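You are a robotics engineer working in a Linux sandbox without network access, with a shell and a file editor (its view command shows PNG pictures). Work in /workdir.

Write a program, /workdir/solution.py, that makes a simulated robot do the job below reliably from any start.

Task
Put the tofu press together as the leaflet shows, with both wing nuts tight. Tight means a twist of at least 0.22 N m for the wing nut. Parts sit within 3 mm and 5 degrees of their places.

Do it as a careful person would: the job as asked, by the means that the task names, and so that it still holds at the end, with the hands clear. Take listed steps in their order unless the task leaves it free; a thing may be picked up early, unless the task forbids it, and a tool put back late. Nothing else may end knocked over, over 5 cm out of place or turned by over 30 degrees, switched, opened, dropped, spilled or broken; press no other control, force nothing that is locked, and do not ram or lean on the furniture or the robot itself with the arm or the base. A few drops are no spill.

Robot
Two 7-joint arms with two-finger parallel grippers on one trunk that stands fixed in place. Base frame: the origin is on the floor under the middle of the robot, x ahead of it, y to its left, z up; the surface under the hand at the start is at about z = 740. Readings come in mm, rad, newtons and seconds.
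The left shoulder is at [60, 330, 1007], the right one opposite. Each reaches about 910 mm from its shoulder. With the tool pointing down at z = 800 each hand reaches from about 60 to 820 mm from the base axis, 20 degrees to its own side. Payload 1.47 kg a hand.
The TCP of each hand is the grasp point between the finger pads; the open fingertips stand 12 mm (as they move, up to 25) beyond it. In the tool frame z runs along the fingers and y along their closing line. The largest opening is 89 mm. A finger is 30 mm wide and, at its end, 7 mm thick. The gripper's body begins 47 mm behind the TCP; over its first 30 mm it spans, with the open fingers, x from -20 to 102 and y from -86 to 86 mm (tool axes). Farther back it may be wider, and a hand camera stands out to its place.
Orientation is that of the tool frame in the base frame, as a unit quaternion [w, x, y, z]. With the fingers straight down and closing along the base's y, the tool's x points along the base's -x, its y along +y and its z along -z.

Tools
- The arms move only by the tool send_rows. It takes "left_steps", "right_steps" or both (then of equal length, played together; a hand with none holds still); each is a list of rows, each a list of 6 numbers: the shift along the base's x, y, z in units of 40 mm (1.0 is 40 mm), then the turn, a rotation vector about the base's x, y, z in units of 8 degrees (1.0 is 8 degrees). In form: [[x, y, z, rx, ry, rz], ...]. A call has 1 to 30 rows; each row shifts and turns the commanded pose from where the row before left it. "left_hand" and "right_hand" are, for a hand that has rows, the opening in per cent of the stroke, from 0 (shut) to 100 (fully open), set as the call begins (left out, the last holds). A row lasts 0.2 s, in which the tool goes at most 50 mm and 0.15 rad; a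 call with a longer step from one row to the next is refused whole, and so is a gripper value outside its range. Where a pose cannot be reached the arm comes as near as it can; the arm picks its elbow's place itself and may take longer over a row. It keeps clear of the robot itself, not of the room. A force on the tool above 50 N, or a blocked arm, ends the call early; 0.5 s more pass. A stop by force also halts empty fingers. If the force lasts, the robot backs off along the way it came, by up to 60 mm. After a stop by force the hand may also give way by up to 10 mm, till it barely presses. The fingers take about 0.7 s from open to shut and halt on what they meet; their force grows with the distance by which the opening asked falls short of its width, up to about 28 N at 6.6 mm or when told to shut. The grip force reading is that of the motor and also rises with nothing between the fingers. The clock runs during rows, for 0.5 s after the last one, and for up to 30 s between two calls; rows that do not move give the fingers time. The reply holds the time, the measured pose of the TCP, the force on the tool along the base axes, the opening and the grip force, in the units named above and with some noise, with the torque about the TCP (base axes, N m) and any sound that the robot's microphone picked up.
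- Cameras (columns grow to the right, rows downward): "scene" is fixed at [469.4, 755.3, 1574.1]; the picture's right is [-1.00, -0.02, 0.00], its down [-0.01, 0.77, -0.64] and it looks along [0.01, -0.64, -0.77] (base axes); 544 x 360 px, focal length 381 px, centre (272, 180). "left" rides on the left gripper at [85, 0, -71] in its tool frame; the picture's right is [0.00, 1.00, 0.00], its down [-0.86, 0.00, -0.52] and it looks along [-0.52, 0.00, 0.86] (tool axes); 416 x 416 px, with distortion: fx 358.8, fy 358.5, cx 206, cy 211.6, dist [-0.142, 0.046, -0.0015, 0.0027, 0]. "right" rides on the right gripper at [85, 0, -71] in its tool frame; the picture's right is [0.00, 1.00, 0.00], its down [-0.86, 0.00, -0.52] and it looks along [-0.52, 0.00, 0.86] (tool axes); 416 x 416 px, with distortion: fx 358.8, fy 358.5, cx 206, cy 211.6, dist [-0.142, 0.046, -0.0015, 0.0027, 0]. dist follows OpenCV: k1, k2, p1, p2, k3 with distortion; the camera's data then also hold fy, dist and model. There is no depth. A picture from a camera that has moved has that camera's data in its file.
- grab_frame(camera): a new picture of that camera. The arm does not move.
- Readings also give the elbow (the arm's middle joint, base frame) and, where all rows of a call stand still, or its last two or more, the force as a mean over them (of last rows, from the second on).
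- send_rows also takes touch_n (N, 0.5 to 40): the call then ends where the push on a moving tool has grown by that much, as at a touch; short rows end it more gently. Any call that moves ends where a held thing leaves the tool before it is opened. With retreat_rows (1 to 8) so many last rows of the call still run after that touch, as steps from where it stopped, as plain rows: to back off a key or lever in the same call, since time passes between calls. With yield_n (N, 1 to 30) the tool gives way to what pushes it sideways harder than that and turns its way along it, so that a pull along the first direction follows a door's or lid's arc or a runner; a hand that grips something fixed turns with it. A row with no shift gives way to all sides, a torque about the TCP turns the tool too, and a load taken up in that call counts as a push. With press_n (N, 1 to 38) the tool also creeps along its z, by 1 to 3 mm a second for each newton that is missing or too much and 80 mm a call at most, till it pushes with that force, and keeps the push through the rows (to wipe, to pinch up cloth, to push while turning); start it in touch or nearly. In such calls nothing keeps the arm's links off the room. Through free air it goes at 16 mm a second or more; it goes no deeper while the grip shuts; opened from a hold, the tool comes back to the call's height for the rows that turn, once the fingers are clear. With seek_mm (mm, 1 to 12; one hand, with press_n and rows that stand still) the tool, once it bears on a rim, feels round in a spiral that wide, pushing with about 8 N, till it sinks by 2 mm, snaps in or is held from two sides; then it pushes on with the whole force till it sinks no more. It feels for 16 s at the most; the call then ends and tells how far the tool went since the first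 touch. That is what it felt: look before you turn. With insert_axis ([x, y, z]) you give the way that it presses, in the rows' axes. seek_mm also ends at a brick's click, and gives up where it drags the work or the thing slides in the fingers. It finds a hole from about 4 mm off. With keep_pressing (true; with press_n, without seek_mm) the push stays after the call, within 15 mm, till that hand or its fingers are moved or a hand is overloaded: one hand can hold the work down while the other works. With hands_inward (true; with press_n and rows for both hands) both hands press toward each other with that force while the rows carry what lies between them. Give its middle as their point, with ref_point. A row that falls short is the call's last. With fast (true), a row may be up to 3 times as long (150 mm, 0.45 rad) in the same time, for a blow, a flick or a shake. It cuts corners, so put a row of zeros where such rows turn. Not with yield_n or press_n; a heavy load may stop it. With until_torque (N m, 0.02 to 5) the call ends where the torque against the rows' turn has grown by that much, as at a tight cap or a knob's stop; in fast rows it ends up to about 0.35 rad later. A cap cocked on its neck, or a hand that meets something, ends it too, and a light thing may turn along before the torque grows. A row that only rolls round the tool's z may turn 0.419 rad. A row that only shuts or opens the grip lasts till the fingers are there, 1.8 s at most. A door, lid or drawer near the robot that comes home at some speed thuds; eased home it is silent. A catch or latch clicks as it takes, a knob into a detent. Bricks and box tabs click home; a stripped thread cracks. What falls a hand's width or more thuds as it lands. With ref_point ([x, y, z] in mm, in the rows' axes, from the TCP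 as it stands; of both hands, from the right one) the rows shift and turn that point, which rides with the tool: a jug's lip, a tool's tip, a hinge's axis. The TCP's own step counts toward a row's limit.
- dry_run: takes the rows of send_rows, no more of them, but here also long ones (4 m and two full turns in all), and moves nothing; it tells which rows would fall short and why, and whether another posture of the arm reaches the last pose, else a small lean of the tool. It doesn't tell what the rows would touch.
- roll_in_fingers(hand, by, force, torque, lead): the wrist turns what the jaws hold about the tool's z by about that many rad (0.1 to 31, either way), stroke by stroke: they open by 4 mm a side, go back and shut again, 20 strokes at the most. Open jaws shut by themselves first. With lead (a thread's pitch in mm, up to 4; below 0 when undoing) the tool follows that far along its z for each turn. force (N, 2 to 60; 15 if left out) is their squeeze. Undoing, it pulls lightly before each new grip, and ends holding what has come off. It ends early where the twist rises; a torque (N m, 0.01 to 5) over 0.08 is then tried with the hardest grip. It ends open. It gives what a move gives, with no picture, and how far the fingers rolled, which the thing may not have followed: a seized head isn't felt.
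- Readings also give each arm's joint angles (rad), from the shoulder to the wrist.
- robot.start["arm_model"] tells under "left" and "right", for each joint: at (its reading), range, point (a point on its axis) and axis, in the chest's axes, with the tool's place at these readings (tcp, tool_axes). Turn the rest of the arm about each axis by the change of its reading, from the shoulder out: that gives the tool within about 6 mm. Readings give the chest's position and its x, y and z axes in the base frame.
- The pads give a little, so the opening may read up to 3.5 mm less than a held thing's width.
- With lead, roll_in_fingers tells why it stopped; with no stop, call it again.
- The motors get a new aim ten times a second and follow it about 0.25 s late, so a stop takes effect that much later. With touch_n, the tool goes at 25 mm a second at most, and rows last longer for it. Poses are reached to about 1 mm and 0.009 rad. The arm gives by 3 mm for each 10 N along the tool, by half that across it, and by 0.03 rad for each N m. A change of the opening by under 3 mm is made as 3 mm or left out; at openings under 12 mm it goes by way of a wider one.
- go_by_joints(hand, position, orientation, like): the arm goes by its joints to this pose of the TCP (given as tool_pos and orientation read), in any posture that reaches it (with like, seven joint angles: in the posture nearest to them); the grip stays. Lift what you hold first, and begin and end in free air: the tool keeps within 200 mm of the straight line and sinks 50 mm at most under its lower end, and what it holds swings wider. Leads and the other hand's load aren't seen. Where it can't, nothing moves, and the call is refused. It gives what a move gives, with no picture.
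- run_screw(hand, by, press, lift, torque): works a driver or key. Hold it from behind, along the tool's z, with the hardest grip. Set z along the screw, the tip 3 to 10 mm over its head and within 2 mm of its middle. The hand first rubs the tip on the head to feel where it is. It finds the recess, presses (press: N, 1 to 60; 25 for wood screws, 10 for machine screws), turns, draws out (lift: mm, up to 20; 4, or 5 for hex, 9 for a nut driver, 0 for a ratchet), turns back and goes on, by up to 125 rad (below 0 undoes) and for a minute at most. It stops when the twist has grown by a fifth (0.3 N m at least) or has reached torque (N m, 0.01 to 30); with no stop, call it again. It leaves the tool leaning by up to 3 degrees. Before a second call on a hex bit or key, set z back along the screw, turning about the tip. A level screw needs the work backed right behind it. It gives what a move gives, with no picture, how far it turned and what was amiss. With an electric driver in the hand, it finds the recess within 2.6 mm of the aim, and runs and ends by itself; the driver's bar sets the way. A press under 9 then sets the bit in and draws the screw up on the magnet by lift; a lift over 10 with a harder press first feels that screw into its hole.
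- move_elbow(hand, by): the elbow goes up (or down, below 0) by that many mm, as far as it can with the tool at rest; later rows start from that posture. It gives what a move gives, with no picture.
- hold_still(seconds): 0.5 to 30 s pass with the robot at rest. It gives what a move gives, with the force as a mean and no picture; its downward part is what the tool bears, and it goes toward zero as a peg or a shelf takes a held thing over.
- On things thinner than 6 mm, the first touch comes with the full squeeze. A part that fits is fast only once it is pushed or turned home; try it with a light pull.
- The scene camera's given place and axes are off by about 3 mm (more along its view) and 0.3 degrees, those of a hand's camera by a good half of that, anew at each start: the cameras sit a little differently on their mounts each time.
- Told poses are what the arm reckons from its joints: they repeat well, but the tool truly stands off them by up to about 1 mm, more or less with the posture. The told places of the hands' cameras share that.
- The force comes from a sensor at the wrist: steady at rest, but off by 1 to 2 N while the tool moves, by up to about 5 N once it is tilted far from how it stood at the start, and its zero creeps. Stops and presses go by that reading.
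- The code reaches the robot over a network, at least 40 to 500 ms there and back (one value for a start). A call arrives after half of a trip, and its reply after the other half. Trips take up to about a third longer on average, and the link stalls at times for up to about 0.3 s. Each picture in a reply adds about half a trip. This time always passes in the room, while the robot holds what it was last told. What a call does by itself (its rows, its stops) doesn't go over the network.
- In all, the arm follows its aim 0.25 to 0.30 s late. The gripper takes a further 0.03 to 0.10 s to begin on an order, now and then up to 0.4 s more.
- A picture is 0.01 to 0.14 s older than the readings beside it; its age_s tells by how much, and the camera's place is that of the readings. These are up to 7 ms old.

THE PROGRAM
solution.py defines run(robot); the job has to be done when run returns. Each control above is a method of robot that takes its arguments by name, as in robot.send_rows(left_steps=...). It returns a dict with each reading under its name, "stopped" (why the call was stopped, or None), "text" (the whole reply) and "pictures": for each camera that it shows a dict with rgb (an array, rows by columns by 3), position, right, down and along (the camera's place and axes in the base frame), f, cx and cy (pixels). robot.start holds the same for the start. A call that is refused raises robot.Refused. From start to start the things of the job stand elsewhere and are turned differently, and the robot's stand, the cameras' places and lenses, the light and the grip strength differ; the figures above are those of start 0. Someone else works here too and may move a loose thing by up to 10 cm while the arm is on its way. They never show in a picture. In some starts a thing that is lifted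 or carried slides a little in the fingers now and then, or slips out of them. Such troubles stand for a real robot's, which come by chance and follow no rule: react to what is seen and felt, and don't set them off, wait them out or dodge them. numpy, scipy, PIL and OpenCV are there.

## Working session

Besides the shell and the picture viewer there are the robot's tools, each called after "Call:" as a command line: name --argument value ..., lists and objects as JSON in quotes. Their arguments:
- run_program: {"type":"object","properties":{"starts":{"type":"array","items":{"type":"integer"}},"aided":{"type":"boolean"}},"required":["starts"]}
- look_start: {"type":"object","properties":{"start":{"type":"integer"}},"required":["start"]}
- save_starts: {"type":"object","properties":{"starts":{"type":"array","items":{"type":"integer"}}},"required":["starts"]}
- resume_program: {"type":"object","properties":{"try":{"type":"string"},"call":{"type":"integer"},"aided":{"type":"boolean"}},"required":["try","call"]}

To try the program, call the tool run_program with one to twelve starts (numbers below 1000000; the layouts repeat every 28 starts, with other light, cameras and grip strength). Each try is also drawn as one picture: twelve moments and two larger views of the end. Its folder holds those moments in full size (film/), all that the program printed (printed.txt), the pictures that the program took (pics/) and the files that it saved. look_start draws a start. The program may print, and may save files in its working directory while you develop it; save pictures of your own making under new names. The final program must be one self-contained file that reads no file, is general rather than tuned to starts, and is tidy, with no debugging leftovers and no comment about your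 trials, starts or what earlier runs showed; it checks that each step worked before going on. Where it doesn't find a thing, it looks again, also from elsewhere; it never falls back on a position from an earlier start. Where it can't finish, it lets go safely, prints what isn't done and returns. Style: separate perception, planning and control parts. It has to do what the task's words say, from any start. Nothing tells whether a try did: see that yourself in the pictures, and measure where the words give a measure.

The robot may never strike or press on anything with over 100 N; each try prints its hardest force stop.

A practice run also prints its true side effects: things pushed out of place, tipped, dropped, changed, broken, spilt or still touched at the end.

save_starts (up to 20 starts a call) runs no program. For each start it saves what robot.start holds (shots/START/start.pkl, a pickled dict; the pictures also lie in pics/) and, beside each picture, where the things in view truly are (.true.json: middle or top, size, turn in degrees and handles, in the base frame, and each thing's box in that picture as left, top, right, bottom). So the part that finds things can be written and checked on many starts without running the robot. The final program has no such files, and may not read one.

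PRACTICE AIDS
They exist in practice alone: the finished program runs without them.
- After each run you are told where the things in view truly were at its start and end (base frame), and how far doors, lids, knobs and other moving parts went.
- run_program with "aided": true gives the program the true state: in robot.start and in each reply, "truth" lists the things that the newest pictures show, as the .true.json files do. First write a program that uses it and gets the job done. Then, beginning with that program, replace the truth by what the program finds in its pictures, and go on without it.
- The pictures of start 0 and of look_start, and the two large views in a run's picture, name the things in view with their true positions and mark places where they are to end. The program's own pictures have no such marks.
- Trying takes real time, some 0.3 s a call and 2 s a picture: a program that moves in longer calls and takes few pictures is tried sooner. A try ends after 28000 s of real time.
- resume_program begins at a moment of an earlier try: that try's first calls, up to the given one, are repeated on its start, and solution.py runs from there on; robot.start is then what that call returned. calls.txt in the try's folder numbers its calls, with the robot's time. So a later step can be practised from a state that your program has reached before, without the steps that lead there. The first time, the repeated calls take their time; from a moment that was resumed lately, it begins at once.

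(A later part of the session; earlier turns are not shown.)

```bash
cd /workdir && cat src/a_geom.py src/b_shapes.py src/c_models.py
```

```text
import copy
import functools
import itertools

import cv2
import numpy as np
from scipy import ndimage, optimize
from scipy.spatial.transform import Rotation

# ======================================================================================
# Geometry.  Poses are 4x4 matrices; lengths are mm; angles are degrees unless named rad.
# ======================================================================================
X, Y, Z = np.eye(3)
DOWN = np.diag([-1.0, 1.0, -1.0])


def unit(v):
    v = np.asarray(v, float)
    return v / np.maximum(np.linalg.norm(v, axis=-1, keepdims=True), 1e-12)


def expm(rotvec):
    return Rotation.from_rotvec(rotvec).as_matrix()


def logm(R):
    return Rotation.from_matrix(R).as_rotvec()


def turn(axis, degrees):
    return expm(unit(axis) * np.radians(degrees))


def swing(a, b):
    """The shortest rotation that takes direction a to direction b."""
    a, b = unit(a), unit(b)
    axis = np.cross(a, b)
    if np.linalg.norm(axis) < 1e-9:
        axis = np.cross(a, X if abs(a[0]) < 0.9 else Y)
    return expm(unit(axis) * np.arccos(np.clip(a @ b, -1, 1)))


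def angle(a, b):
    return np.degrees(np.arccos(np.clip(unit(a) @ unit(b), -1, 1)))


def pose(p=(0, 0, 0), R=None):
    T = np.eye(4)
    T[:3, 3] = p
    if R is not None:
        T[:3, :3] = R
    return T


def inv(T):
    return pose(-T[:3, :3].T @ T[:3, 3], T[:3, :3].T)


def apply(T, points):
    return np.asarray(points, float) @ T[:3, :3].T + T[:3, 3]


def shifted(T, by):
    return pose(T[:3, 3] + by, T[:3, :3])


def raised(T, by):
    return shifted(T, by * Z)


def nudged(T, step):
    """T moved by step[:3] and turned about its own origin by the rotation vector step[3:]."""
    return pose(T[:3, 3] + step[:3], expm(step[3:]) @ T[:3, :3])


def offset(A, B):
    """The step that takes pose A to pose B."""
    return np.r_[B[:3, 3] - A[:3, 3], logm(B[:3, :3] @ A[:3, :3].T)]


def gap(A, B):
    """Distance and angle between two poses."""
    step = offset(A, B)
    return np.linalg.norm(step[:3]), np.degrees(np.linalg.norm(step[3:]))


def heading(T):
    return np.degrees(np.arctan2(T[1, 0], T[0, 0]))


def orthonormal(M):
    u, _, vt = np.linalg.svd(M)
    return u @ vt


# ======================================================================================
# Models of the kit and of the hand.  A part's x is its long side, its z is up as assembled.
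# ======================================================================================
class Shape:
    """A rigid body: boxes that fill it, and points along its edges with the faces that meet there."""

    def __init__(self, colour=None, spacing=3.0):
        self.colour, self.spacing = colour, spacing
        self.frames, self.halves = np.zeros((0, 4, 4)), np.zeros((0, 3))
        self.edge, self.tangent, self.face_a, self.face_b = np.zeros((4, 0, 3))
        self.smooth, self.inner = np.zeros((2, 0), bool)

    def box(self, low, high, frame=np.eye(4)):
        low, high = np.array(low, float), np.array(high, float)
        self.frames = np.append(self.frames, [frame @ pose((low + high) / 2)], 0)
        self.halves = np.append(self.halves, [np.abs(high - low) / 2], 0)
        return self

    def rod(self, radius, low, high, at=(0, 0), n=6):
        a, b = radius * np.cos(np.pi / 2 / n), radius * np.sin(np.pi / 2 / n)
        for i in range(n):
            self.box([-a, -b, low], [a, b, high], pose([*at, 0], turn(Z, 180 * i / n)))
        return self

    def line(self, a, b, face_a, face_b, smooth=False, inner=False):
        n = max(1, round(np.linalg.norm(b - a) / self.spacing))
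        self.edge = np.vstack([self.edge, a + np.outer((np.arange(n) + 0.5) / n, b - a)])
        self.tangent = np.vstack([self.tangent, [unit(b - a)] * n])
        self.face_a = np.vstack([self.face_a, [face_a] * n])
        self.face_b = np.vstack([self.face_b, [face_b] * n])
        self.smooth = np.append(self.smooth, [smooth] * n)
        self.inner = np.append(self.inner, [inner] * n)

    def prism(self, outline, low, high, frame=np.eye(4), knob=False):
        """The edges of an anticlockwise outline drawn out along the frame's z; a knob is rounded and has no foot."""
        R = frame[:3, :3]
        lower, upper = (apply(frame, np.c_[outline, np.full(len(outline), z)]) for z in (low, high))
        sides = unit(np.cross(np.roll(lower, -1, 0) - lower, upper - lower))
        for i, side in enumerate(sides):
            j = (i + 1) % len(outline)
            self.line(upper[i], upper[j], R[:, 2], side, smooth=knob)
            if not knob:
                self.line(lower[i], lower[j], -R[:, 2], side)
            if np.cross(side, sides[j]) @ R[:, 2] > 0:
                self.line(lower[j], upper[j], side, sides[j], smooth=knob or side @ sides[j] > 0.6)
        return self

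    def opening(self, outline, height, facing=1):
        """The rim of a hole or groove in a face that looks up (or down)."""
        rim = np.c_[outline, np.full(len(outline), height)]
        for a, b in zip(rim, np.roll(rim, -1, 0)):
            self.line(a, b, facing * Z, unit(np.cross(Z, b - a)), inner=True)
        return self

    def bore(self, radius, at, low, high):
        rim = circle(radius, at, 12)
        return self.opening(rim, high).opening(rim, low, -1)

    def add(self, other, T=np.eye(4), grow=0.0):
        """Take in the boxes of another shape."""
        self.frames = np.append(self.frames, T @ other.frames, 0)
        self.halves = np.append(self.halves, other.halves + grow, 0)
        return self

    def corners(self):
        signs = np.array(list(itertools.product((-1, 1), repeat=3)))
        return np.array([apply(F, signs * h) for F, h in zip(self.frames, self.halves)])

    def skin(self, spacing):
        """Points all over the boxes."""
        points = []
        for F, h in zip(self.frames, self.halves):
            grid = np.stack(np.meshgrid(*[np.linspace(-e, e, int(2 * e / spacing) + 2) for e in h]), -1).reshape(-1, 3)
            points.append(apply(F, grid[(np.abs(grid) > h - 1e-6).any(1)]))
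        points = np.vstack(points)
        return points[Solids([(self, np.eye(4))]).distance(points) > -0.5]


class Solids:
    """The boxes of several placed shapes, for distances and lines of sight."""

    def __init__(self, placed):
        placed = list(placed)
        frames = np.concatenate([T @ s.frames for s, T in placed] + [np.zeros((0, 4, 4))])
        self.halves = np.concatenate([s.halves for s, _ in placed] + [np.zeros((0, 3))])
        self.R, self.p = frames[:, :3, :3], frames[:, :3, 3]

    def distance(self, points, reach=60.0):
        """Signed distance of each point from the nearest box, counted up to reach."""
        flat = points.reshape(-1, 3)
        best = np.full(len(flat), reach)
        spans = (np.abs(self.R) @ self.halves[..., None])[..., 0] + reach
        near = ((self.p + spans > flat.min(0)) & (self.p - spans < flat.max(0))).all(1)
        for R, p, h in zip(self.R[near], self.p[near], self.halves[near]):
            out = np.abs(R.T @ flat.T - (p @ R)[:, None]) - h[:, None]
            best = np.minimum(best, np.sqrt((np.maximum(out, 0) ** 2).sum(0)) + np.minimum(out.max(0), 0))
        return best.reshape(points.shape[:-1])

    def clearance(self, shape, poses, reach=30.0):
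        """For each pose of a shape, how far it is at least from all the boxes, counted up to reach."""
        F = np.asarray(poses)[:, None] @ shape.frames
        centres, radii = F[..., :3, 3], np.linalg.norm(shape.halves, axis=1)
        best = np.full(len(F), reach)
        for B, p, h in zip(self.R, self.p, self.halves):
            outside = np.maximum(np.abs((centres - p) @ B) - h, 0)
            i, j = np.nonzero((outside ** 2).sum(2) < (radii + reach) ** 2)
            if len(i):
                own, d = F[i, j, :3, :3].transpose(0, 2, 1) @ B, (centres[i, j] - p) @ B
                crossed = np.cross(own[:, :, None], np.eye(3)).reshape(-1, 9, 3)
                axes = np.concatenate([own, np.broadcast_to(np.eye(3), own.shape), unit(crossed + 1e-7)], 1)
                spans = np.abs(axes) @ h + (np.abs(axes @ own.transpose(0, 2, 1)) * shape.halves[j, None]).sum(2)
                np.minimum.at(best, i, (np.abs(axes @ d[..., None])[..., 0] - spans).max(1))
        return best

    def hides(self, points, eye, grow=0.0, lead=0.4):
        """Which points lie behind some box as seen from the eye."""
        if not len(self.p) or not len(points):
            return np.zeros(len(points), bool)
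        rays = points - eye
        length = np.linalg.norm(rays, axis=1)
        origin = np.einsum("bij,bi->bj", self.R, eye - self.p)[..., None]
        way = self.R.transpose(0, 2, 1) @ (rays / length[:, None]).T
        scale = 1 / np.where(np.abs(way) < 1e-9, 1e-9, way)
        middle, spread = -origin * scale, (self.halves[..., None] + grow) * np.abs(scale)
        enter, leave = (middle - spread).max(1), (middle + spread).min(1)
        return ((enter < leave) & (enter < length - lead) & (leave > 0)).any(0)


def circle(radius, at=(0, 0), n=20):
    a = np.arange(n) * 2 * np.pi / n
    return at + radius / np.cos(np.pi / n) ** 0.7 * np.c_[np.cos(a), np.sin(a)]


def rectangle(a, b, at=(0, 0)):
    return at + np.array([[-a, -b], [a, -b], [a, b], [-a, b]], float)


TABLE_Z = 740.0                 # a first guess; the level is measured from the press base
MAT_HALF, MAT_THICKNESS = (420.0, 160.0), 14.0
BASE_THICKNESS, LEAFLET_HEIGHT = 22.0, 320.0
BASE_TOP = MAT_THICKNESS + BASE_THICKNESS
ROD_X, ROD_TOP = 125.0, 117.0   # from the middle of the base's top face
THREAD_PITCH = 1.25
STROKE = 89.0
HALF_TURN = [np.eye(3), turn(Z, 180)]
ON_EDGE = pose(R=turn(X, 90))


class Kind:
    """A sort of part: its shape, the turns that leave it alike, and the ways it may lie."""

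    def __init__(self, name, shape, ups, step, symmetry=HALF_TURN, is_round=False, perches=(0,)):
        self.name, self.shape, self.ups, self.step = name, shape, unit(ups), step
        self.symmetry, self.is_round, self.perches = symmetry, is_round, perches
        self.corners = shape.corners().reshape(-1, 3)
        self.radius = np.linalg.norm(self.corners, axis=1).max()
        self.small = self.radius < 30
        self.skin = shape.skin(min(9.0, self.radius / 3.5))

    def attitudes(self):
        """Rotations that cover all the ways in which such a part may lie."""
        count = int(np.clip(self.radius * 0.7, 18, 90)) // 2 * 2
        found = []
        for up in self.ups:
            alike = any(np.allclose(S @ up, up) for S in self.symmetry[1:])
            yaws = np.arange(count // 2 if alike else count) * 360 / count
            found += [turn(Z, a) @ swing(up, Z) for a in (yaws[:1] if alike and self.is_round else yaws)]
        return np.array(found)

    def nearest(self, T, like):
        """The pose that looks the same as T and is turned most like the other."""
        R = max((T[:3, :3] @ S for S in self.symmetry), key=lambda R: np.trace(R.T @ like[:3, :3]))
        if self.is_round:
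            axis = R[:, 2] * np.sign(R[:, 2] @ like[:3, 2] + 1e-9)
            R = swing(like[:3, 2], axis) @ like[:3, :3]
        return pose(T[:3, 3], R)


def leaning(*tilts, count=4):
    """Directions that lean from z by these angles, all round half of the compass."""
    return [turn(Z, 180 * i / count) @ turn(Y, t) @ Z for t in tilts for i in range(count)]


def slab(shape, a, b, low, high):
    return shape.box([-a, -b, low], [a, b, high]).prism(rectangle(a, b), low, high)


def wall_shape(length, height, notches, frame):
    a, h, floor = length / 2, height / 2, height / 2 - 27.3
    shape = Shape("light").box([-a, -h, -5], [a, floor, 5], frame)
    outline, end = [(-a, -h), (a, -h), (a, h)], a
    for x in notches:
        side = [(6.9, h), (5.55, h - 2.6), (5.55, floor)]
        outline += [(x + u, v) for u, v in side] + [(x - u, v) for u, v in side[::-1]]
        shape.box([x + 6, floor, -5], [end, h, 5], frame)
        end = x - 6
    return shape.box([-a, floor, -5], [end, h, 5], frame).prism(outline + [(-a, h)], -5, 5, frame)


def base_shape():
    shape = Shape("dark", 5).box([-150, -70, -BASE_THICKNESS], [150, 70, 0]).prism(rectangle(149.9, 69.9), -19, 0)
    for k in (-1, 1):
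        shape.opening(rectangle(100.7, 5.6, (0, 35 * k)), 0)
        shape.box([k * ROD_X - 3.6, -3.6, 0], [k * ROD_X + 3.6, 3.6, ROD_TOP])
        shape.box([k * ROD_X - 7, -7, 0], [k * ROD_X + 7, 7, 6])
    return shape


def plate_shape():
    shape = slab(Shape("white", 4), 83, 29, -4, 4)
    return shape.bore(3.5, (39, 0), -4, 4).bore(3.5, (-39, 0), -4, 4)


def lid_shape():
    shape = slab(Shape("light", 2.5), 33, 29, -37, -25).box([-17.5, -10, -25], [17.5, 10, 37])
    return shape.prism(rectangle(17.5, 9.8), -25, 36.6, knob=True)


def bar_shape():
    shape = slab(Shape("dark", 4), 144.9, 14.9, -9, 9)
    return shape.bore(4.75, (ROD_X, 0), -9, 9).bore(4.75, (-ROD_X, 0), -9, 9)


def washer_shape():
    return Shape("white", 2).rod(12.4, -4, 4).prism(circle(12.35, n=32), -3.85, 3.85).bore(4.8, (0, 0), -3.85, 3.85)


def nut_shape():
    shape = Shape("brass", 1.5).rod(7.5, -11, -0.2, n=4).prism(circle(7.6), -11, -0.2).bore(4.6, (0, 0), -11, -0.2)
    wing = [(7, -8.8), (19, -3), (21, 7), (20.3, 9.6), (18, 11), (13.5, 11), (11.5, 9.8), (7, 1)]
    for R in HALF_TURN:
        frame = pose(R=R) @ ON_EDGE
        shape.prism(wing, -1.75, 1.75, frame)
        shape.box([6, -4, -1.75], [19, 1, 1.75], frame).box([12, 0, -1.75], [20, 10.3, 1.75], frame)
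    return shape


EITHER_FACE = HALF_TURN + [turn(X, 180), turn(Y, 180)]
BASE = Kind("press base", base_shape(), [Z], 12)
PLATE = Kind("drain plate", plate_shape(), [Z], 7, EITHER_FACE, perches=(7, 0))
LONG_WALL = Kind("long wall", wall_shape(200, 68, (78, 0, -78), ON_EDGE), [Z, Y], 6)
SHORT_WALL = Kind("short wall", wall_shape(114, 52, (35, -35), inv(ON_EDGE)), [Z, Y], 5)
LID = Kind("pressing lid", lid_shape(), [Z, *leaning(19), turn(X, 73) @ Z, turn(Y, 76) @ Z], 7)
BAR = Kind("press bar", bar_shape(), [Z, Y, turn(X, 25) @ Z, turn(X, 60) @ Z], 7, EITHER_FACE)
WASHER = Kind("nylon washer", washer_shape(), [Z, *leaning(30, 55, 90, count=1)], 3, EITHER_FACE, is_round=True)
NUT = Kind("wing nut", nut_shape(), [Z, -Z, *leaning(30, 150), *leaning(60, 90, 120, count=6)], 3)
MAT = slab(Shape("mat", 12), *MAT_HALF, -MAT_THICKNESS, 0)
TABLE = Shape().box([-1500, -1500, -60], [1500, 1500, 0])


def rack_shape(kind):
    """The blocks or rails that hold a part of this kind at first, in the part's frame."""
    x, y, low, high = {PLATE: (60, 39, -11, -4), LONG_WALL: (70, 14, -34, -23), SHORT_WALL: (49, 14, -26, -15)}[kind]
    shape = Shape()
    for k in (-1, 1):
        for near, far in [(-y, y)] if kind is PLATE else [(5.5, y), (-y, -5.5)]:
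            shape.box([k * x - 7, near, low], [k * x + 7, far, high])
    return shape


def fingertip(width):
    """How far the fingertips stand beyond the TCP at this opening."""
    return np.sqrt(55 ** 2 - (width / 2 - 9) ** 2) - 30


def finger_shape(width):
    shape, w, tip = Shape(), width / 2, fingertip(width)
    for k in (-1, 1):
        shape.box([-15.5, k * w, tip - 40], [15.5, k * (w + 7), tip])
        shape.box([-9, k * (w + 7), tip - 45], [9, k * (w + 14), tip - 9])
        shape.box([-14, k * (0.8 * w + 3), tip - 72], [14, k * (w + 18), tip - 40])
        shape.box([-8, k * (w + 18), tip - 80], [8, k * (w + 34), tip - 47])
        shape.box([-8, k * (w + 34), tip - 88], [8, k * (0.8 * w + 53), tip - 59])
    return shape


def pad_outline(width):
    """The edges of the open fingers that their camera sees against the room."""
    shape, w, tip = Shape("black", 1.5), width / 2, fingertip(width)
    for k in (-1, 1):
        shape.line(np.array([11, k * w, tip - 1]), np.array([-10, k * w, tip - 1]), -k * Y, Z)
        shape.line(np.array([-14.5, k * w, tip - 6]), np.array([-14.5, k * w, tip - 26]), -k * Y, -X)
        for _ in range(4):
            shape.line(np.array([14.3, k * (w + 2.5), tip]), np.array([14.3, k * (w + 5.5), tip]), X, Z)
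    return shape


def body_shape():
    shape = Shape().box([-22, -52, -75], [29, 52, -45]).box([-33, -52, -125], [36, 52, -75])
    shape.box([-39, -48, -185], [39, 48, -125]).box([-50, -50, -290], [50, 50, -185])
    shape.box([-57, -18, -119], [-33, 18, -81])
    return shape.box([74, -15, -98], [113, 15, -64]).box([36, -6, -126], [74, 6, -92])


def hand_shape(width):
    """The whole hand, its body with a margin."""
    return finger_shape(width).add(body_shape(), grow=2.0)


class Seat:
    """Where a part belongs on the base, how far above that it meets its guides, and how far above it is safely in."""

    def __init__(self, kind, at, entry, inside, yaw=0):
        self.kind, self.pose, self.entry, self.inside = kind, pose(at, turn(Z, yaw)), entry, inside


SEATS = [Seat(PLATE, (0, 0, 4), 6.5, 2.2),
         *[Seat(LONG_WALL, (0, y, 26), 8, 2.2) for y in (35, -35)],
         *[Seat(SHORT_WALL, (x, 0, 34), 24.7, 3, 90) for x in (78, 0, -78)],
         *[Seat(LID, (x, 0, 45), 52, 4) for x in (39, -39)],
         Seat(BAR, (0, 0, 91), 35, 4),
         *[Seat(WASHER, (x, 0, 104), 17, 11) for x in (ROD_X, -ROD_X)],
         *[Seat(NUT, (x, 0, 119), 9, 10.5) for x in (ROD_X, -ROD_X)]]
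```

```bash
cd /workdir && cat src/e_scene.py src/f_read.py src/m_plan.py src/k_kin.py
```

```text
class Part:
    """One part of the kit: loose at a pose, or on its seat at a pose relative to the base."""

    def __init__(self, kind, T):
        self.kind, self.pose = kind, T
        self.seat = self.on_base = None
        self.held = self.inspected = False
        self.failed = []

    def blame(self, arm, grip):
        """What it costs to take this part much as in an attempt that failed."""
        return sum(15 * (np.linalg.norm(offset(hold, grip.hold) * [1, 1, 1, 30, 30, 30]) < 12) + 2 * (side is arm)
                   for side, hold in self.failed)


class Scene:
    """What is known of the table and of everything on it."""

    def __init__(self):
        self.table_z, self.base, self.mat = TABLE_Z, None, None
        self.parts, self.racks, self.walls = [], [], []
        self.unexplored = [(Shape().box([150, -900, 0], [1200, 900, 165]).box([680, -900, 0], [1200, 900, 270]),
                            pose([0, 0, TABLE_Z]))]

    def loose(self, kind):
        return [p for p in self.parts if p.kind is kind and not p.seat]

    def missing(self, kind):
        return sum(seat.kind is kind for seat in SEATS) - sum(part.kind is kind for part in self.parts)

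    def seated(self):
        return [p for p in self.parts if p.seat]

    def free_seats(self, kind):
        return [seat for seat in SEATS if seat.kind is kind and all(p.seat is not seat for p in self.parts)]

    def move_base(self, T):
        self.base = T
        for part in self.seated():
            part.pose = T @ part.on_base

    def things(self, without=()):
        """The placed shapes of the kit and its racks."""
        base = [(BASE.shape, self.base)] if self.base is not None and BASE not in without else []
        return base + self.racks + [(p.kind.shape, p.pose) for p in self.parts if not (p.held or p in without)]

    def floor(self):
        return [(TABLE, pose([0, 0, self.table_z]))] + ([(MAT, self.mat)] if self.mat is not None else [])

    def obstacles(self, without=(), more=()):
        return Solids(self.things(without) + self.floor() + self.walls + self.unexplored + list(more))

    def ground(self, with_press=True):
        """A function that gives the height of what a loose part could lie on."""
        if self.mat is None:
            return lambda spots: np.full(spots.shape[:-1], self.table_z + MAT_THICKNESS)
        heights = np.full((1300, 1800), self.table_z, np.float32)
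        press = [(Shape().box([-150, -70, -1], [150, 70, 0]), self.base)]
        press += [(p.kind.shape, p.pose) for p in self.seated()]
        boxes = [c for shape, T in [(MAT, self.mat)] + press * with_press for c in apply(T, shape.corners())]
        for corners in sorted(boxes, key=lambda c: c[:, 2].max()):
            hull = cv2.convexHull((8 * (corners[:, 1::-1] + [900, 0])).astype(np.int32))
            cv2.fillConvexPoly(heights, hull, float(np.sort(corners[:, 2])[4:].mean()), cv2.LINE_8, 3)

        def height(spots):
            cell = np.clip(spots + [0.5, 900.5], 0, [1299, 1799]).astype(int)
            return heights[cell[..., 0], cell[..., 1]]

        return height


PLANE_STEP = 4.0


def plane_map(views, material, height):
    """How much each cell of a level plane looks like this material, and the cells' places."""
    cells = np.stack(np.meshgrid(np.arange(100, 1200, PLANE_STEP), np.arange(-800, 800, PLANE_STEP)), -1)
    points = np.dstack([cells, np.full(cells.shape[:2], height)])
    total, count = 0, 0
    for view in views:
        seen = view.at(view.lens.valid & ~view.outline([view.fingers], 3), points)
        total, count = total + seen * (view.at(view.share(material), points) / 255), count + seen
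    return total / np.maximum(count, 1), cells


def largest_patch(mask):
    labels, count = ndimage.label(mask)
    return labels == 1 + np.argmax(np.bincount(labels.ravel())[1:]) if count else mask


def level_pose(T, z):
    return pose([*T[:2, 3], z], turn(Z, heading(T)))


def read_mat(scene, views):
    share, cells = plane_map(views, "mat", scene.table_z + MAT_THICKNESS)
    patch = largest_patch(ndimage.binary_closing(ndimage.binary_opening(share > 0.4, iterations=2), iterations=4))
    centre, sides, yaw = cv2.minAreaRect(cells[patch].astype(np.float32))
    guess = pose([*centre, scene.table_z + MAT_THICKNESS], turn(Z, yaw + 90 * (sides[1] > sides[0])))
    fit = adjust([Fit(MAT, guess, doubt((20, 20, 0.1), (0.01, 0.01, 3)))], views, scene.things(), (14, 8, 5, 3, 2))
    scene.mat = level_pose(fit.pose, guess[2, 3])


def read_leaflet(scene, views):
    """Wall off the leaflet: a large white patch beyond the mat, which leans back from its foot."""
    share, cells = plane_map(views, "white", scene.table_z)
    local = apply(inv(scene.mat), np.dstack([cells, 0 * share]))
    beyond = (np.abs(local[..., :2]) > np.add(MAT_HALF, 15)).any(2) & (cells[..., 0] > scene.mat[0, 3])
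    printed = share + plane_map(views, "dark", scene.table_z)[0] * ndimage.binary_dilation(share > 0.7, iterations=8)
    patch = largest_patch(ndimage.binary_opening(beyond & (printed > 0.55), iterations=4))
    if patch.sum() * PLANE_STEP ** 2 < 4000:
        return
    hull = cv2.approxPolyDP(cv2.convexHull(cells[patch].astype(np.float32)), 5, True)[:, 0].astype(float)
    sides = np.roll(hull, -1, 0) - hull
    middles = hull + sides / 2
    foot = np.argmax(-sides[:, 1] * np.exp((hull[:, 0].min() - middles[:, 0]) / 60))
    frame = pose([*middles[foot], scene.table_z], turn(Z, 90 + np.degrees(np.arctan2(*sides[foot, ::-1]))))
    half = max(np.linalg.norm(sides[foot]) / 2 + 40, 210)
    scene.walls.append((Shape().box([-3, -half, 0], [200, half, LEAFLET_HEIGHT]), frame @ pose(R=turn(Y, 20))))


def resting(kind, T, ground):
    """A belief in the pose of a part that lies near T: level and on the ground if it seems so."""
    up = np.argmax(np.abs(T[2, :3]))
    axis = T[:3, up] * np.sign(T[2, up])
    flat = angle(axis, Z) < (9 if kind.small else 4) and (up == 2 or not kind.small)
    guess = pose(T[:3, 3], swing(axis, Z) @ T[:3, :3]) if flat else T
    points = apply(guess, kind.skin)
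    drop = (points[:, 2] - ground(points[:, :2])).min()
    if abs(drop) > 4:
        return T, doubt(4, 6)
    return raised(guess, -drop), doubt((4, 4, 0.3), (0.3, 0.3, 8)) if flat else doubt((4, 4, 1), 8)


def showing(views, part):
    return [view for view in views if view.at(view.lens.valid, part.pose[:3, 3])]


def refit(scene, part, views, start=None, reaches=(7, 4, 2.5, 1.5)):
    """Fit a loose part anew, from where it was last seen or from another start."""
    known, ground, slack = scene.things([part]) + scene.floor(), scene.ground(), 0.4 if len(views) > 1 else 0.01
    fit = Fit(part.kind.shape, *resting(part.kind, part.pose if start is None else start, ground))
    adjust([fit], views, known, reaches[:-1], slack)
    fit = Fit(part.kind.shape, *resting(part.kind, fit.pose, ground), start=fit.pose)
    adjust([fit], views, known, reaches[-2:], slack)
    fit.purity = Search(part.kind, views, scene.things([part]), ground).purity(fit.pose)
    return fit


def believable(kind, fit):
    quality, purity = {NUT: (0.4, 0.15), WASHER: (0.45, 0.4)}.get(kind, (0.58, 0.5))
    return fit.quality > quality and fit.purity > purity and fit.count > 50


def candidates(scene, kind, views, middle, reach):
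    """Fits of a kind's shape near a middle that are believable and keep out of the known things."""
    known, ground, fits = scene.things() + scene.walls, scene.ground(), []
    for perch in kind.perches:
        search = Search(kind, views, known, lambda spots: ground(spots) + perch)
        fits += [fit for fit in search.run(middle[:2] - reach, middle[:2] + reach, 10) if believable(kind, fit)]
    return fits


def read_parts(scene, zones, kinds):
    """Search zones (views, middle, reach) for the parts of these kinds that are not yet known."""
    count = None
    while count != len(scene.parts):
        count = len(scene.parts)
        for kind in filter(scene.missing, kinds):
            fits = [(fit, zone[0]) for zone in zones for fit in candidates(scene, kind, *zone)]
            for fit, views in sorted(fits, key=lambda pair: -pair[0].quality * pair[0].purity ** 0.3):
                known = scene.things() + scene.walls
                if scene.missing(kind) and (Solids(known).distance(apply(fit.pose, 0.8 * kind.skin)) < 0).mean() < 0.1:
                    fit.purity = Search(kind, views, known, None).purity(fit.pose)
                    trace('   found', kind.name, fit.pose[:3, 3].round(), 'q %.2f p %.2f n %d' % (fit.quality, fit.purity, fit.count))  #DEV
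                    if believable(kind, fit):
                        scene.parts.append(Part(kind, fit.pose))


def read_racks(scene):
    """Parts that lie as they are handed out stand in racks, which stay behind."""
    for part in scene.parts:
        if part.kind in (PLATE, LONG_WALL, SHORT_WALL) and abs(part.pose[2, 2]) > 0.99:
            scene.racks.append((rack_shape(part.kind), level_pose(part.pose, part.pose[2, 3])))


def calibrate(scene, views):
    """Find how a camera sits on its tool, and the base's place, from views of things at rest."""
    base = Fit(BASE.shape, scene.base, doubt((5, 5, 3), (0.05, 0.05, 2)))
    large = [p for p in scene.parts if not p.kind.small]
    adjust([base] + [Fit(p.kind.shape, p.pose, doubt(3, 2)) for p in large], views,
           scene.things([BASE] + large), (8, 6, 4, 3, 2, 1.5), calibrate=True)
    for view in views:
        view.place()
    return base


def read_press(scene, views, held=(), apart=None, reaches=(9, 6, 4, 2.5, 1.5)):
    """Fit the base with all that sits on it, but for one part; tells whether the views bear it out."""
    base = Fit(BASE.shape, level_pose(scene.base, scene.table_z + BASE_TOP), doubt((3, 3, 0.7), (0.15, 0.15, 1)))
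    fits = [base] + [Fit(part.kind.shape, base.guess @ part.on_base, doubt(0.5, 0.4), carrier=base)
                     for part in scene.seated() if part is not apart]
    others = scene.things([BASE, *[part for part in scene.seated() if part is not apart]])
    adjust(fits, views, others + list(held), reaches, 0.4 if len(views) > 1 else 0.01)
    quality = sum(fit.quality * fit.count for fit in fits) / (10 + sum(fit.count for fit in fits))
    trace('   press q', quality, base.count, offset(scene.base, base.pose) * RD)  #DEV
    if quality > 0.4:
        scene.move_base(base.pose)
    return quality > 0.4


def read_grasp(view, kind, expected):
    """Fit a held part near its expected pose, unless it plainly has slid in the fingers."""
    R, pads = view.tool[:3, :3], apply(view.tool, 12 * Z)
    firm = Fit(kind.shape, expected, doubt((1, 0.25, 0.4), (0.3, 0.7, 0.4), R))
    adjust([firm], [view], [], (6, 3, 2, 1.5), 0.01)
    loose = doubt((4, 0.25, 4), (0.4, 6, 10 if kind.small else 0.4), R)
    starts = [pose(pads + R @ [aside, 0, down], turn(R[:, 1], tip)) @ pose(-pads) @ expected
              for aside, down, tip in itertools.product((0, 4, -4), (0, 5), (0, 6, -6, 14, -14))]
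    slid = max((adjust([Fit(kind.shape, T, loose)], [view], [], (9, 5, 3, 2, 1.5), 0.01) for T in starts),
               key=lambda fit: fit.quality * min(fit.count, firm.count))
    trace('   held q', firm.quality, firm.count, offset(inv(view.tool) @ expected, inv(view.tool) @ firm.pose) * RD, 'slid', slid.quality, offset(inv(view.tool) @ expected, inv(view.tool) @ slid.pose) * RD)  #DEV
    return slid if slid.quality > firm.quality + 0.08 else firm


def read_seated(scene, part, views):
    """Fit a part that was put on the press."""
    yaws = (0, 20, -20) if part.kind is NUT else (0,)
    belief, known = doubt((1.5, 1.5, 1), (1.2, 1.2, 10 if part.kind is NUT else 2)), scene.things([part])
    fits = [Fit(part.kind.shape, part.pose @ pose(R=turn(Z, yaw)), belief) for yaw in yaws]
    return max((adjust([fit], views, known, slack=0.4 if len(views) > 1 else 0.01) for fit in fits),
               key=lambda fit: fit.quality)


def sits_well(scene, kind, seat, T):
    """Whether a part at T is on its seat; a nut may still be anywhere along its rod."""
    place = scene.base @ seat.pose
    if kind is NUT:
        return np.linalg.norm(T[:2, 3] - place[:2, 3]) < 2.5 and T[2, 3] - place[2, 3] < 11 and angle(T[:3, 2], Z) < 8
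    distance, spin = gap(kind.nearest(T, place), place)
    return distance < 3 and spin < 4
class Trouble(Exception):
    """A step did not work out."""


def yawed(yaw, pitch=0.0):
    """The hand pointing down; at yaw 0 its camera is on the robot's side."""
    return turn(Z, yaw) @ turn(Y, pitch) @ DOWN


def backed(T, by):
    """A tool pose (or several) drawn back along its fingers."""
    return T @ pose(-by * Z)


def strain(kinematics, tools, obstacles):
    """How awkward each tool pose is for an arm; infinite where it cannot be taken."""
    q, spare = kinematics.solve(tools)
    joints = kinematics.forward(q)[1]
    links = np.stack([joints[:, 3], (joints[:, 3] + joints[:, 4]) / 2, joints[:, 4]], 1)
    room = obstacles.distance(links, 100).min(1)
    roll = np.abs(q[:, 6])
    cost = 25 * np.maximum(roll - 1.9, 0) + 0.15 * np.maximum(50 - spare, 0) + 0.01 * np.maximum(250 - spare, 0)
    cost += 20 * np.clip(0.35 - q[:, 5], 0, 0.7) + 10 * np.maximum(np.abs(q[:, 4]) - 1.3, 0)
    elbow_behind = kinematics.shoulder[0] - joints[:, 3, 0]
    cost += 0.3 * np.maximum(elbow_behind - 20, 0)
    fine = (spare > 4) & (roll < 2.75) & (room > 75) & (elbow_behind < 115) & (np.abs(q[:, 2]) < 1.1)
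    return np.where(fine, cost, np.inf)


def viewpoints(arm, target, distance, obstacles, eyes=(), probes=None, load=None):
    """Tool poses from which the arm's camera sees the target well, unlike the given eyes; best first."""
    camera = arm.lens.mount
    tools = np.array([pose(target, yawed(yaw, pitch)) @ pose(-camera[:3, 3] - distance * camera[:3, 2])
                      for yaw in range(0, 360, 20) for pitch in (-12, 3, 18)])
    places = (tools @ camera)[:, :3, 3]
    cost = strain(arm.kinematics, tools, obstacles)
    cost[obstacles.clearance(load or hand_shape(STROKE), tools) < 20] = np.inf
    probes = np.array([target + 10 * Z]) if probes is None else probes
    for i in np.flatnonzero(np.isfinite(cost)):
        shift, spin = gap(arm.tool, tools[i])
        cost[i] += 0.01 * shift + 0.03 * spin + 40 * obstacles.hides(probes, places[i], 0, 3).mean()
        cost[i] += sum(0.6 * max(0, 45 - angle(places[i] - target, eye - target)) for eye in eyes)
    return [(cost[i], tools[i]) for i in np.argsort(cost) if np.isfinite(cost[i])]


def route(arm, goal, obstacles, shape, margin=14.0):
    """Waypoints that take a shape in the arm's tool frame to the goal, clear of the obstacles."""
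    start, kinematics = arm.tool, arm.kinematics
    ends = obstacles.clearance(shape, [start, goal])

    def within_reach(T):
        for _ in range(12):
            if kinematics.solve([T])[1][0] > 5:
                break
            T = shifted(T, 12 * unit((kinematics.shoulder - T[:3, 3] + 247 * T[:3, 2]) * [1, 1, 0]))
        return T

    def room(a, b, q):
        return obstacles.clearance(shape, kinematics.path(q, a, b, 12, 0.06, 0.06)).min()

    distance, spin = gap(start, goal)
    if room(start, goal, arm.joints) >= (min(margin, ends.min() - 1) if distance < 60 and spin < 20 else margin):
        return [goal]
    lowest = max(start[2, 3], goal[2, 3])
    for height in lowest + np.array([0, 25, 50, 80, 115, 150, 200]):
        up, over = (within_reach(raised(T, height - T[2, 3])) for T in (start, goal))
        if (room(up, over, arm.joints) >= margin and room(start, up, arm.joints) >= min(2, ends[0] - 0.7)
                and room(over, goal, kinematics.solve([over])[0][0]) >= min(2, ends[1] - 0.7)):
            return [up, over, goal]
    raise Trouble("no free way for the hand")


# ======================================================================================
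# Planning: postures, viewpoints, routes and grasps.
# ======================================================================================
class Kinematics:
    """Forward and inverse kinematics of one arm, for many postures at once."""

    def __init__(self, start, side):
        model = start["arm_model"][side]
        chest = pose(start["chest position"], orthonormal(np.array(start["chest axes"]).T))
        self.zero = np.array(model["at"], float)
        self.limits = np.array(model["range"], float)
        self.points = apply(chest, model["point"])
        self.axes = unit(np.array(model["axis"]) @ chest[:3, :3].T)
        self.tool = chest @ pose(model["tcp"], orthonormal(np.array(model["tool_axes"]).T))
        self.skews = np.array([np.cross(np.eye(3), a) for a in self.axes])
        self.shoulder = self.points[0]

    def forward(self, q):
        """Tool poses, and a point on and the direction of every joint axis."""
        R, t = np.tile(np.eye(3), (len(q), 1, 1)), np.zeros((len(q), 3))
        points, axes = np.empty((2, len(q), 7, 3))
        for i, K in enumerate(self.skews):
            points[:, i], axes[:, i] = R @ self.points[i] + t, R @ self.axes[i]
            a = (q[:, i] - self.zero[i])[:, None, None]
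            R = R @ (np.eye(3) + np.sin(a) * K + (1 - np.cos(a)) * (K @ K))
            t = points[:, i] - R @ self.points[i]
        T = np.tile(np.eye(4), (len(q), 1, 1))
        T[:, :3, :3], T[:, :3, 3] = R, t
        return T @ self.tool, points, axes

    def track(self, q, goals, rounds):
        """Joint angles near q that reach the goals with the elbow up, and what is missing (mm)."""
        q = np.array(q, float)
        for _ in range(rounds):
            T, points, axes = self.forward(q)
            spin = logm(goals[:, :3, :3] @ T[:, :3, :3].transpose(0, 2, 1))
            error = np.hstack([goals[:, :3, 3] - T[:, :3, 3], 200 * spin])
            J = np.concatenate([np.cross(axes, T[:, None, :3, 3] - points), 200 * axes], 2)
            ease = np.zeros_like(q)
            ease[:, 2] = -0.1 * np.sin(q[:, 2])
            rest = error - np.einsum("nij,ni->nj", J, ease)
            step = ease + (J @ np.linalg.solve(J.transpose(0, 2, 1) @ J + 100 * np.eye(6), rest[..., None]))[..., 0]
            q += step / np.maximum(1, np.abs(step).max(1, keepdims=True) / 0.5)
            q[:, :6] = np.clip(q[:, :6], self.limits[:6, 0] + 0.1, self.limits[:6, 1] - 0.1)
        return q, np.linalg.norm(error, axis=1)

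    def solve(self, goals):
        """Natural postures for the goals, and how much reach each has to spare (mm; below 0: none)."""
        goals = np.array(goals)
        out = goals[:, :3, 3] - 247 * goals[:, :3, 2] - self.shoulder
        seed = np.tile([0, 0.1, 0, 1.6, 0, 1.4, 0], (len(goals), 1))
        seed[:, 0] = np.arctan2(out[:, 1], out[:, 0]) * np.sign(self.axes[0, 2])
        T, _, axes = self.forward(seed)
        roll = np.arctan2(np.einsum("ni,ni->n", goals[:, :3, 0], T[:, :3, 1]),
                          np.einsum("ni,ni->n", goals[:, :3, 0], T[:, :3, 0]))
        seed[:, 6] = roll * np.sign(np.einsum("ni,ni->n", axes[:, 6], T[:, :3, 2]))
        q, missing = self.track(seed, goals, 22)
        q[:, 6] = (q[:, 6] + np.pi) % (2 * np.pi) - np.pi
        spare = 649 - np.linalg.norm(self.forward(q)[1][:, 4] - self.shoulder, axis=1)
        return q, np.where(missing < 1.5, spare, -missing)

    def may_reach(self, goals):
        return np.linalg.norm(goals[:, :3, 3] - 247 * goals[:, :3, 2] - self.shoulder, axis=1) < 725

    def path(self, q, start, goal, stride=40.0, spin=0.14, roll_rate=0.3):
        """Poses from start to goal along a straight line, rolling the way the last joint allows."""
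        tip = logm(swing(start[:3, 2], goal[:3, 2]))
        rest = (expm(tip) @ start[:3, :3]).T @ goal[:3, :3]
        roll = np.arctan2(rest[1, 0], rest[0, 0])
        shift = goal[:3, 3] - start[:3, 3]

        def at(s, r):
            return pose(start[:3, 3] + s * shift, expm(s * tip) @ start[:3, :3] @ expm(s * r * Z))

        if np.linalg.norm(shift) > 30 or abs(roll) + np.linalg.norm(tip) > 0.3:
            rolls = [roll, roll - 2 * np.pi * (np.sign(roll) or 1)]
            qs = np.array([q, q])
            for s in np.linspace(0, 1, 13)[1:]:
                qs, _ = self.track(qs, np.array([at(s, r) for r in rolls]), 2)
            roll = rolls[int(abs(qs[0, 6]) > abs(qs[1, 6]) + 0.25)]
        only_rolls = np.linalg.norm(tip) < 0.03 and np.linalg.norm(shift) < 2
        turning = np.hypot(np.linalg.norm(tip), roll) / (roll_rate if only_rolls else spin)
        n = int(np.ceil(max(1, np.linalg.norm(shift) / stride, turning)))
        return [at((i + 1) / n, roll) for i in range(n)]
```

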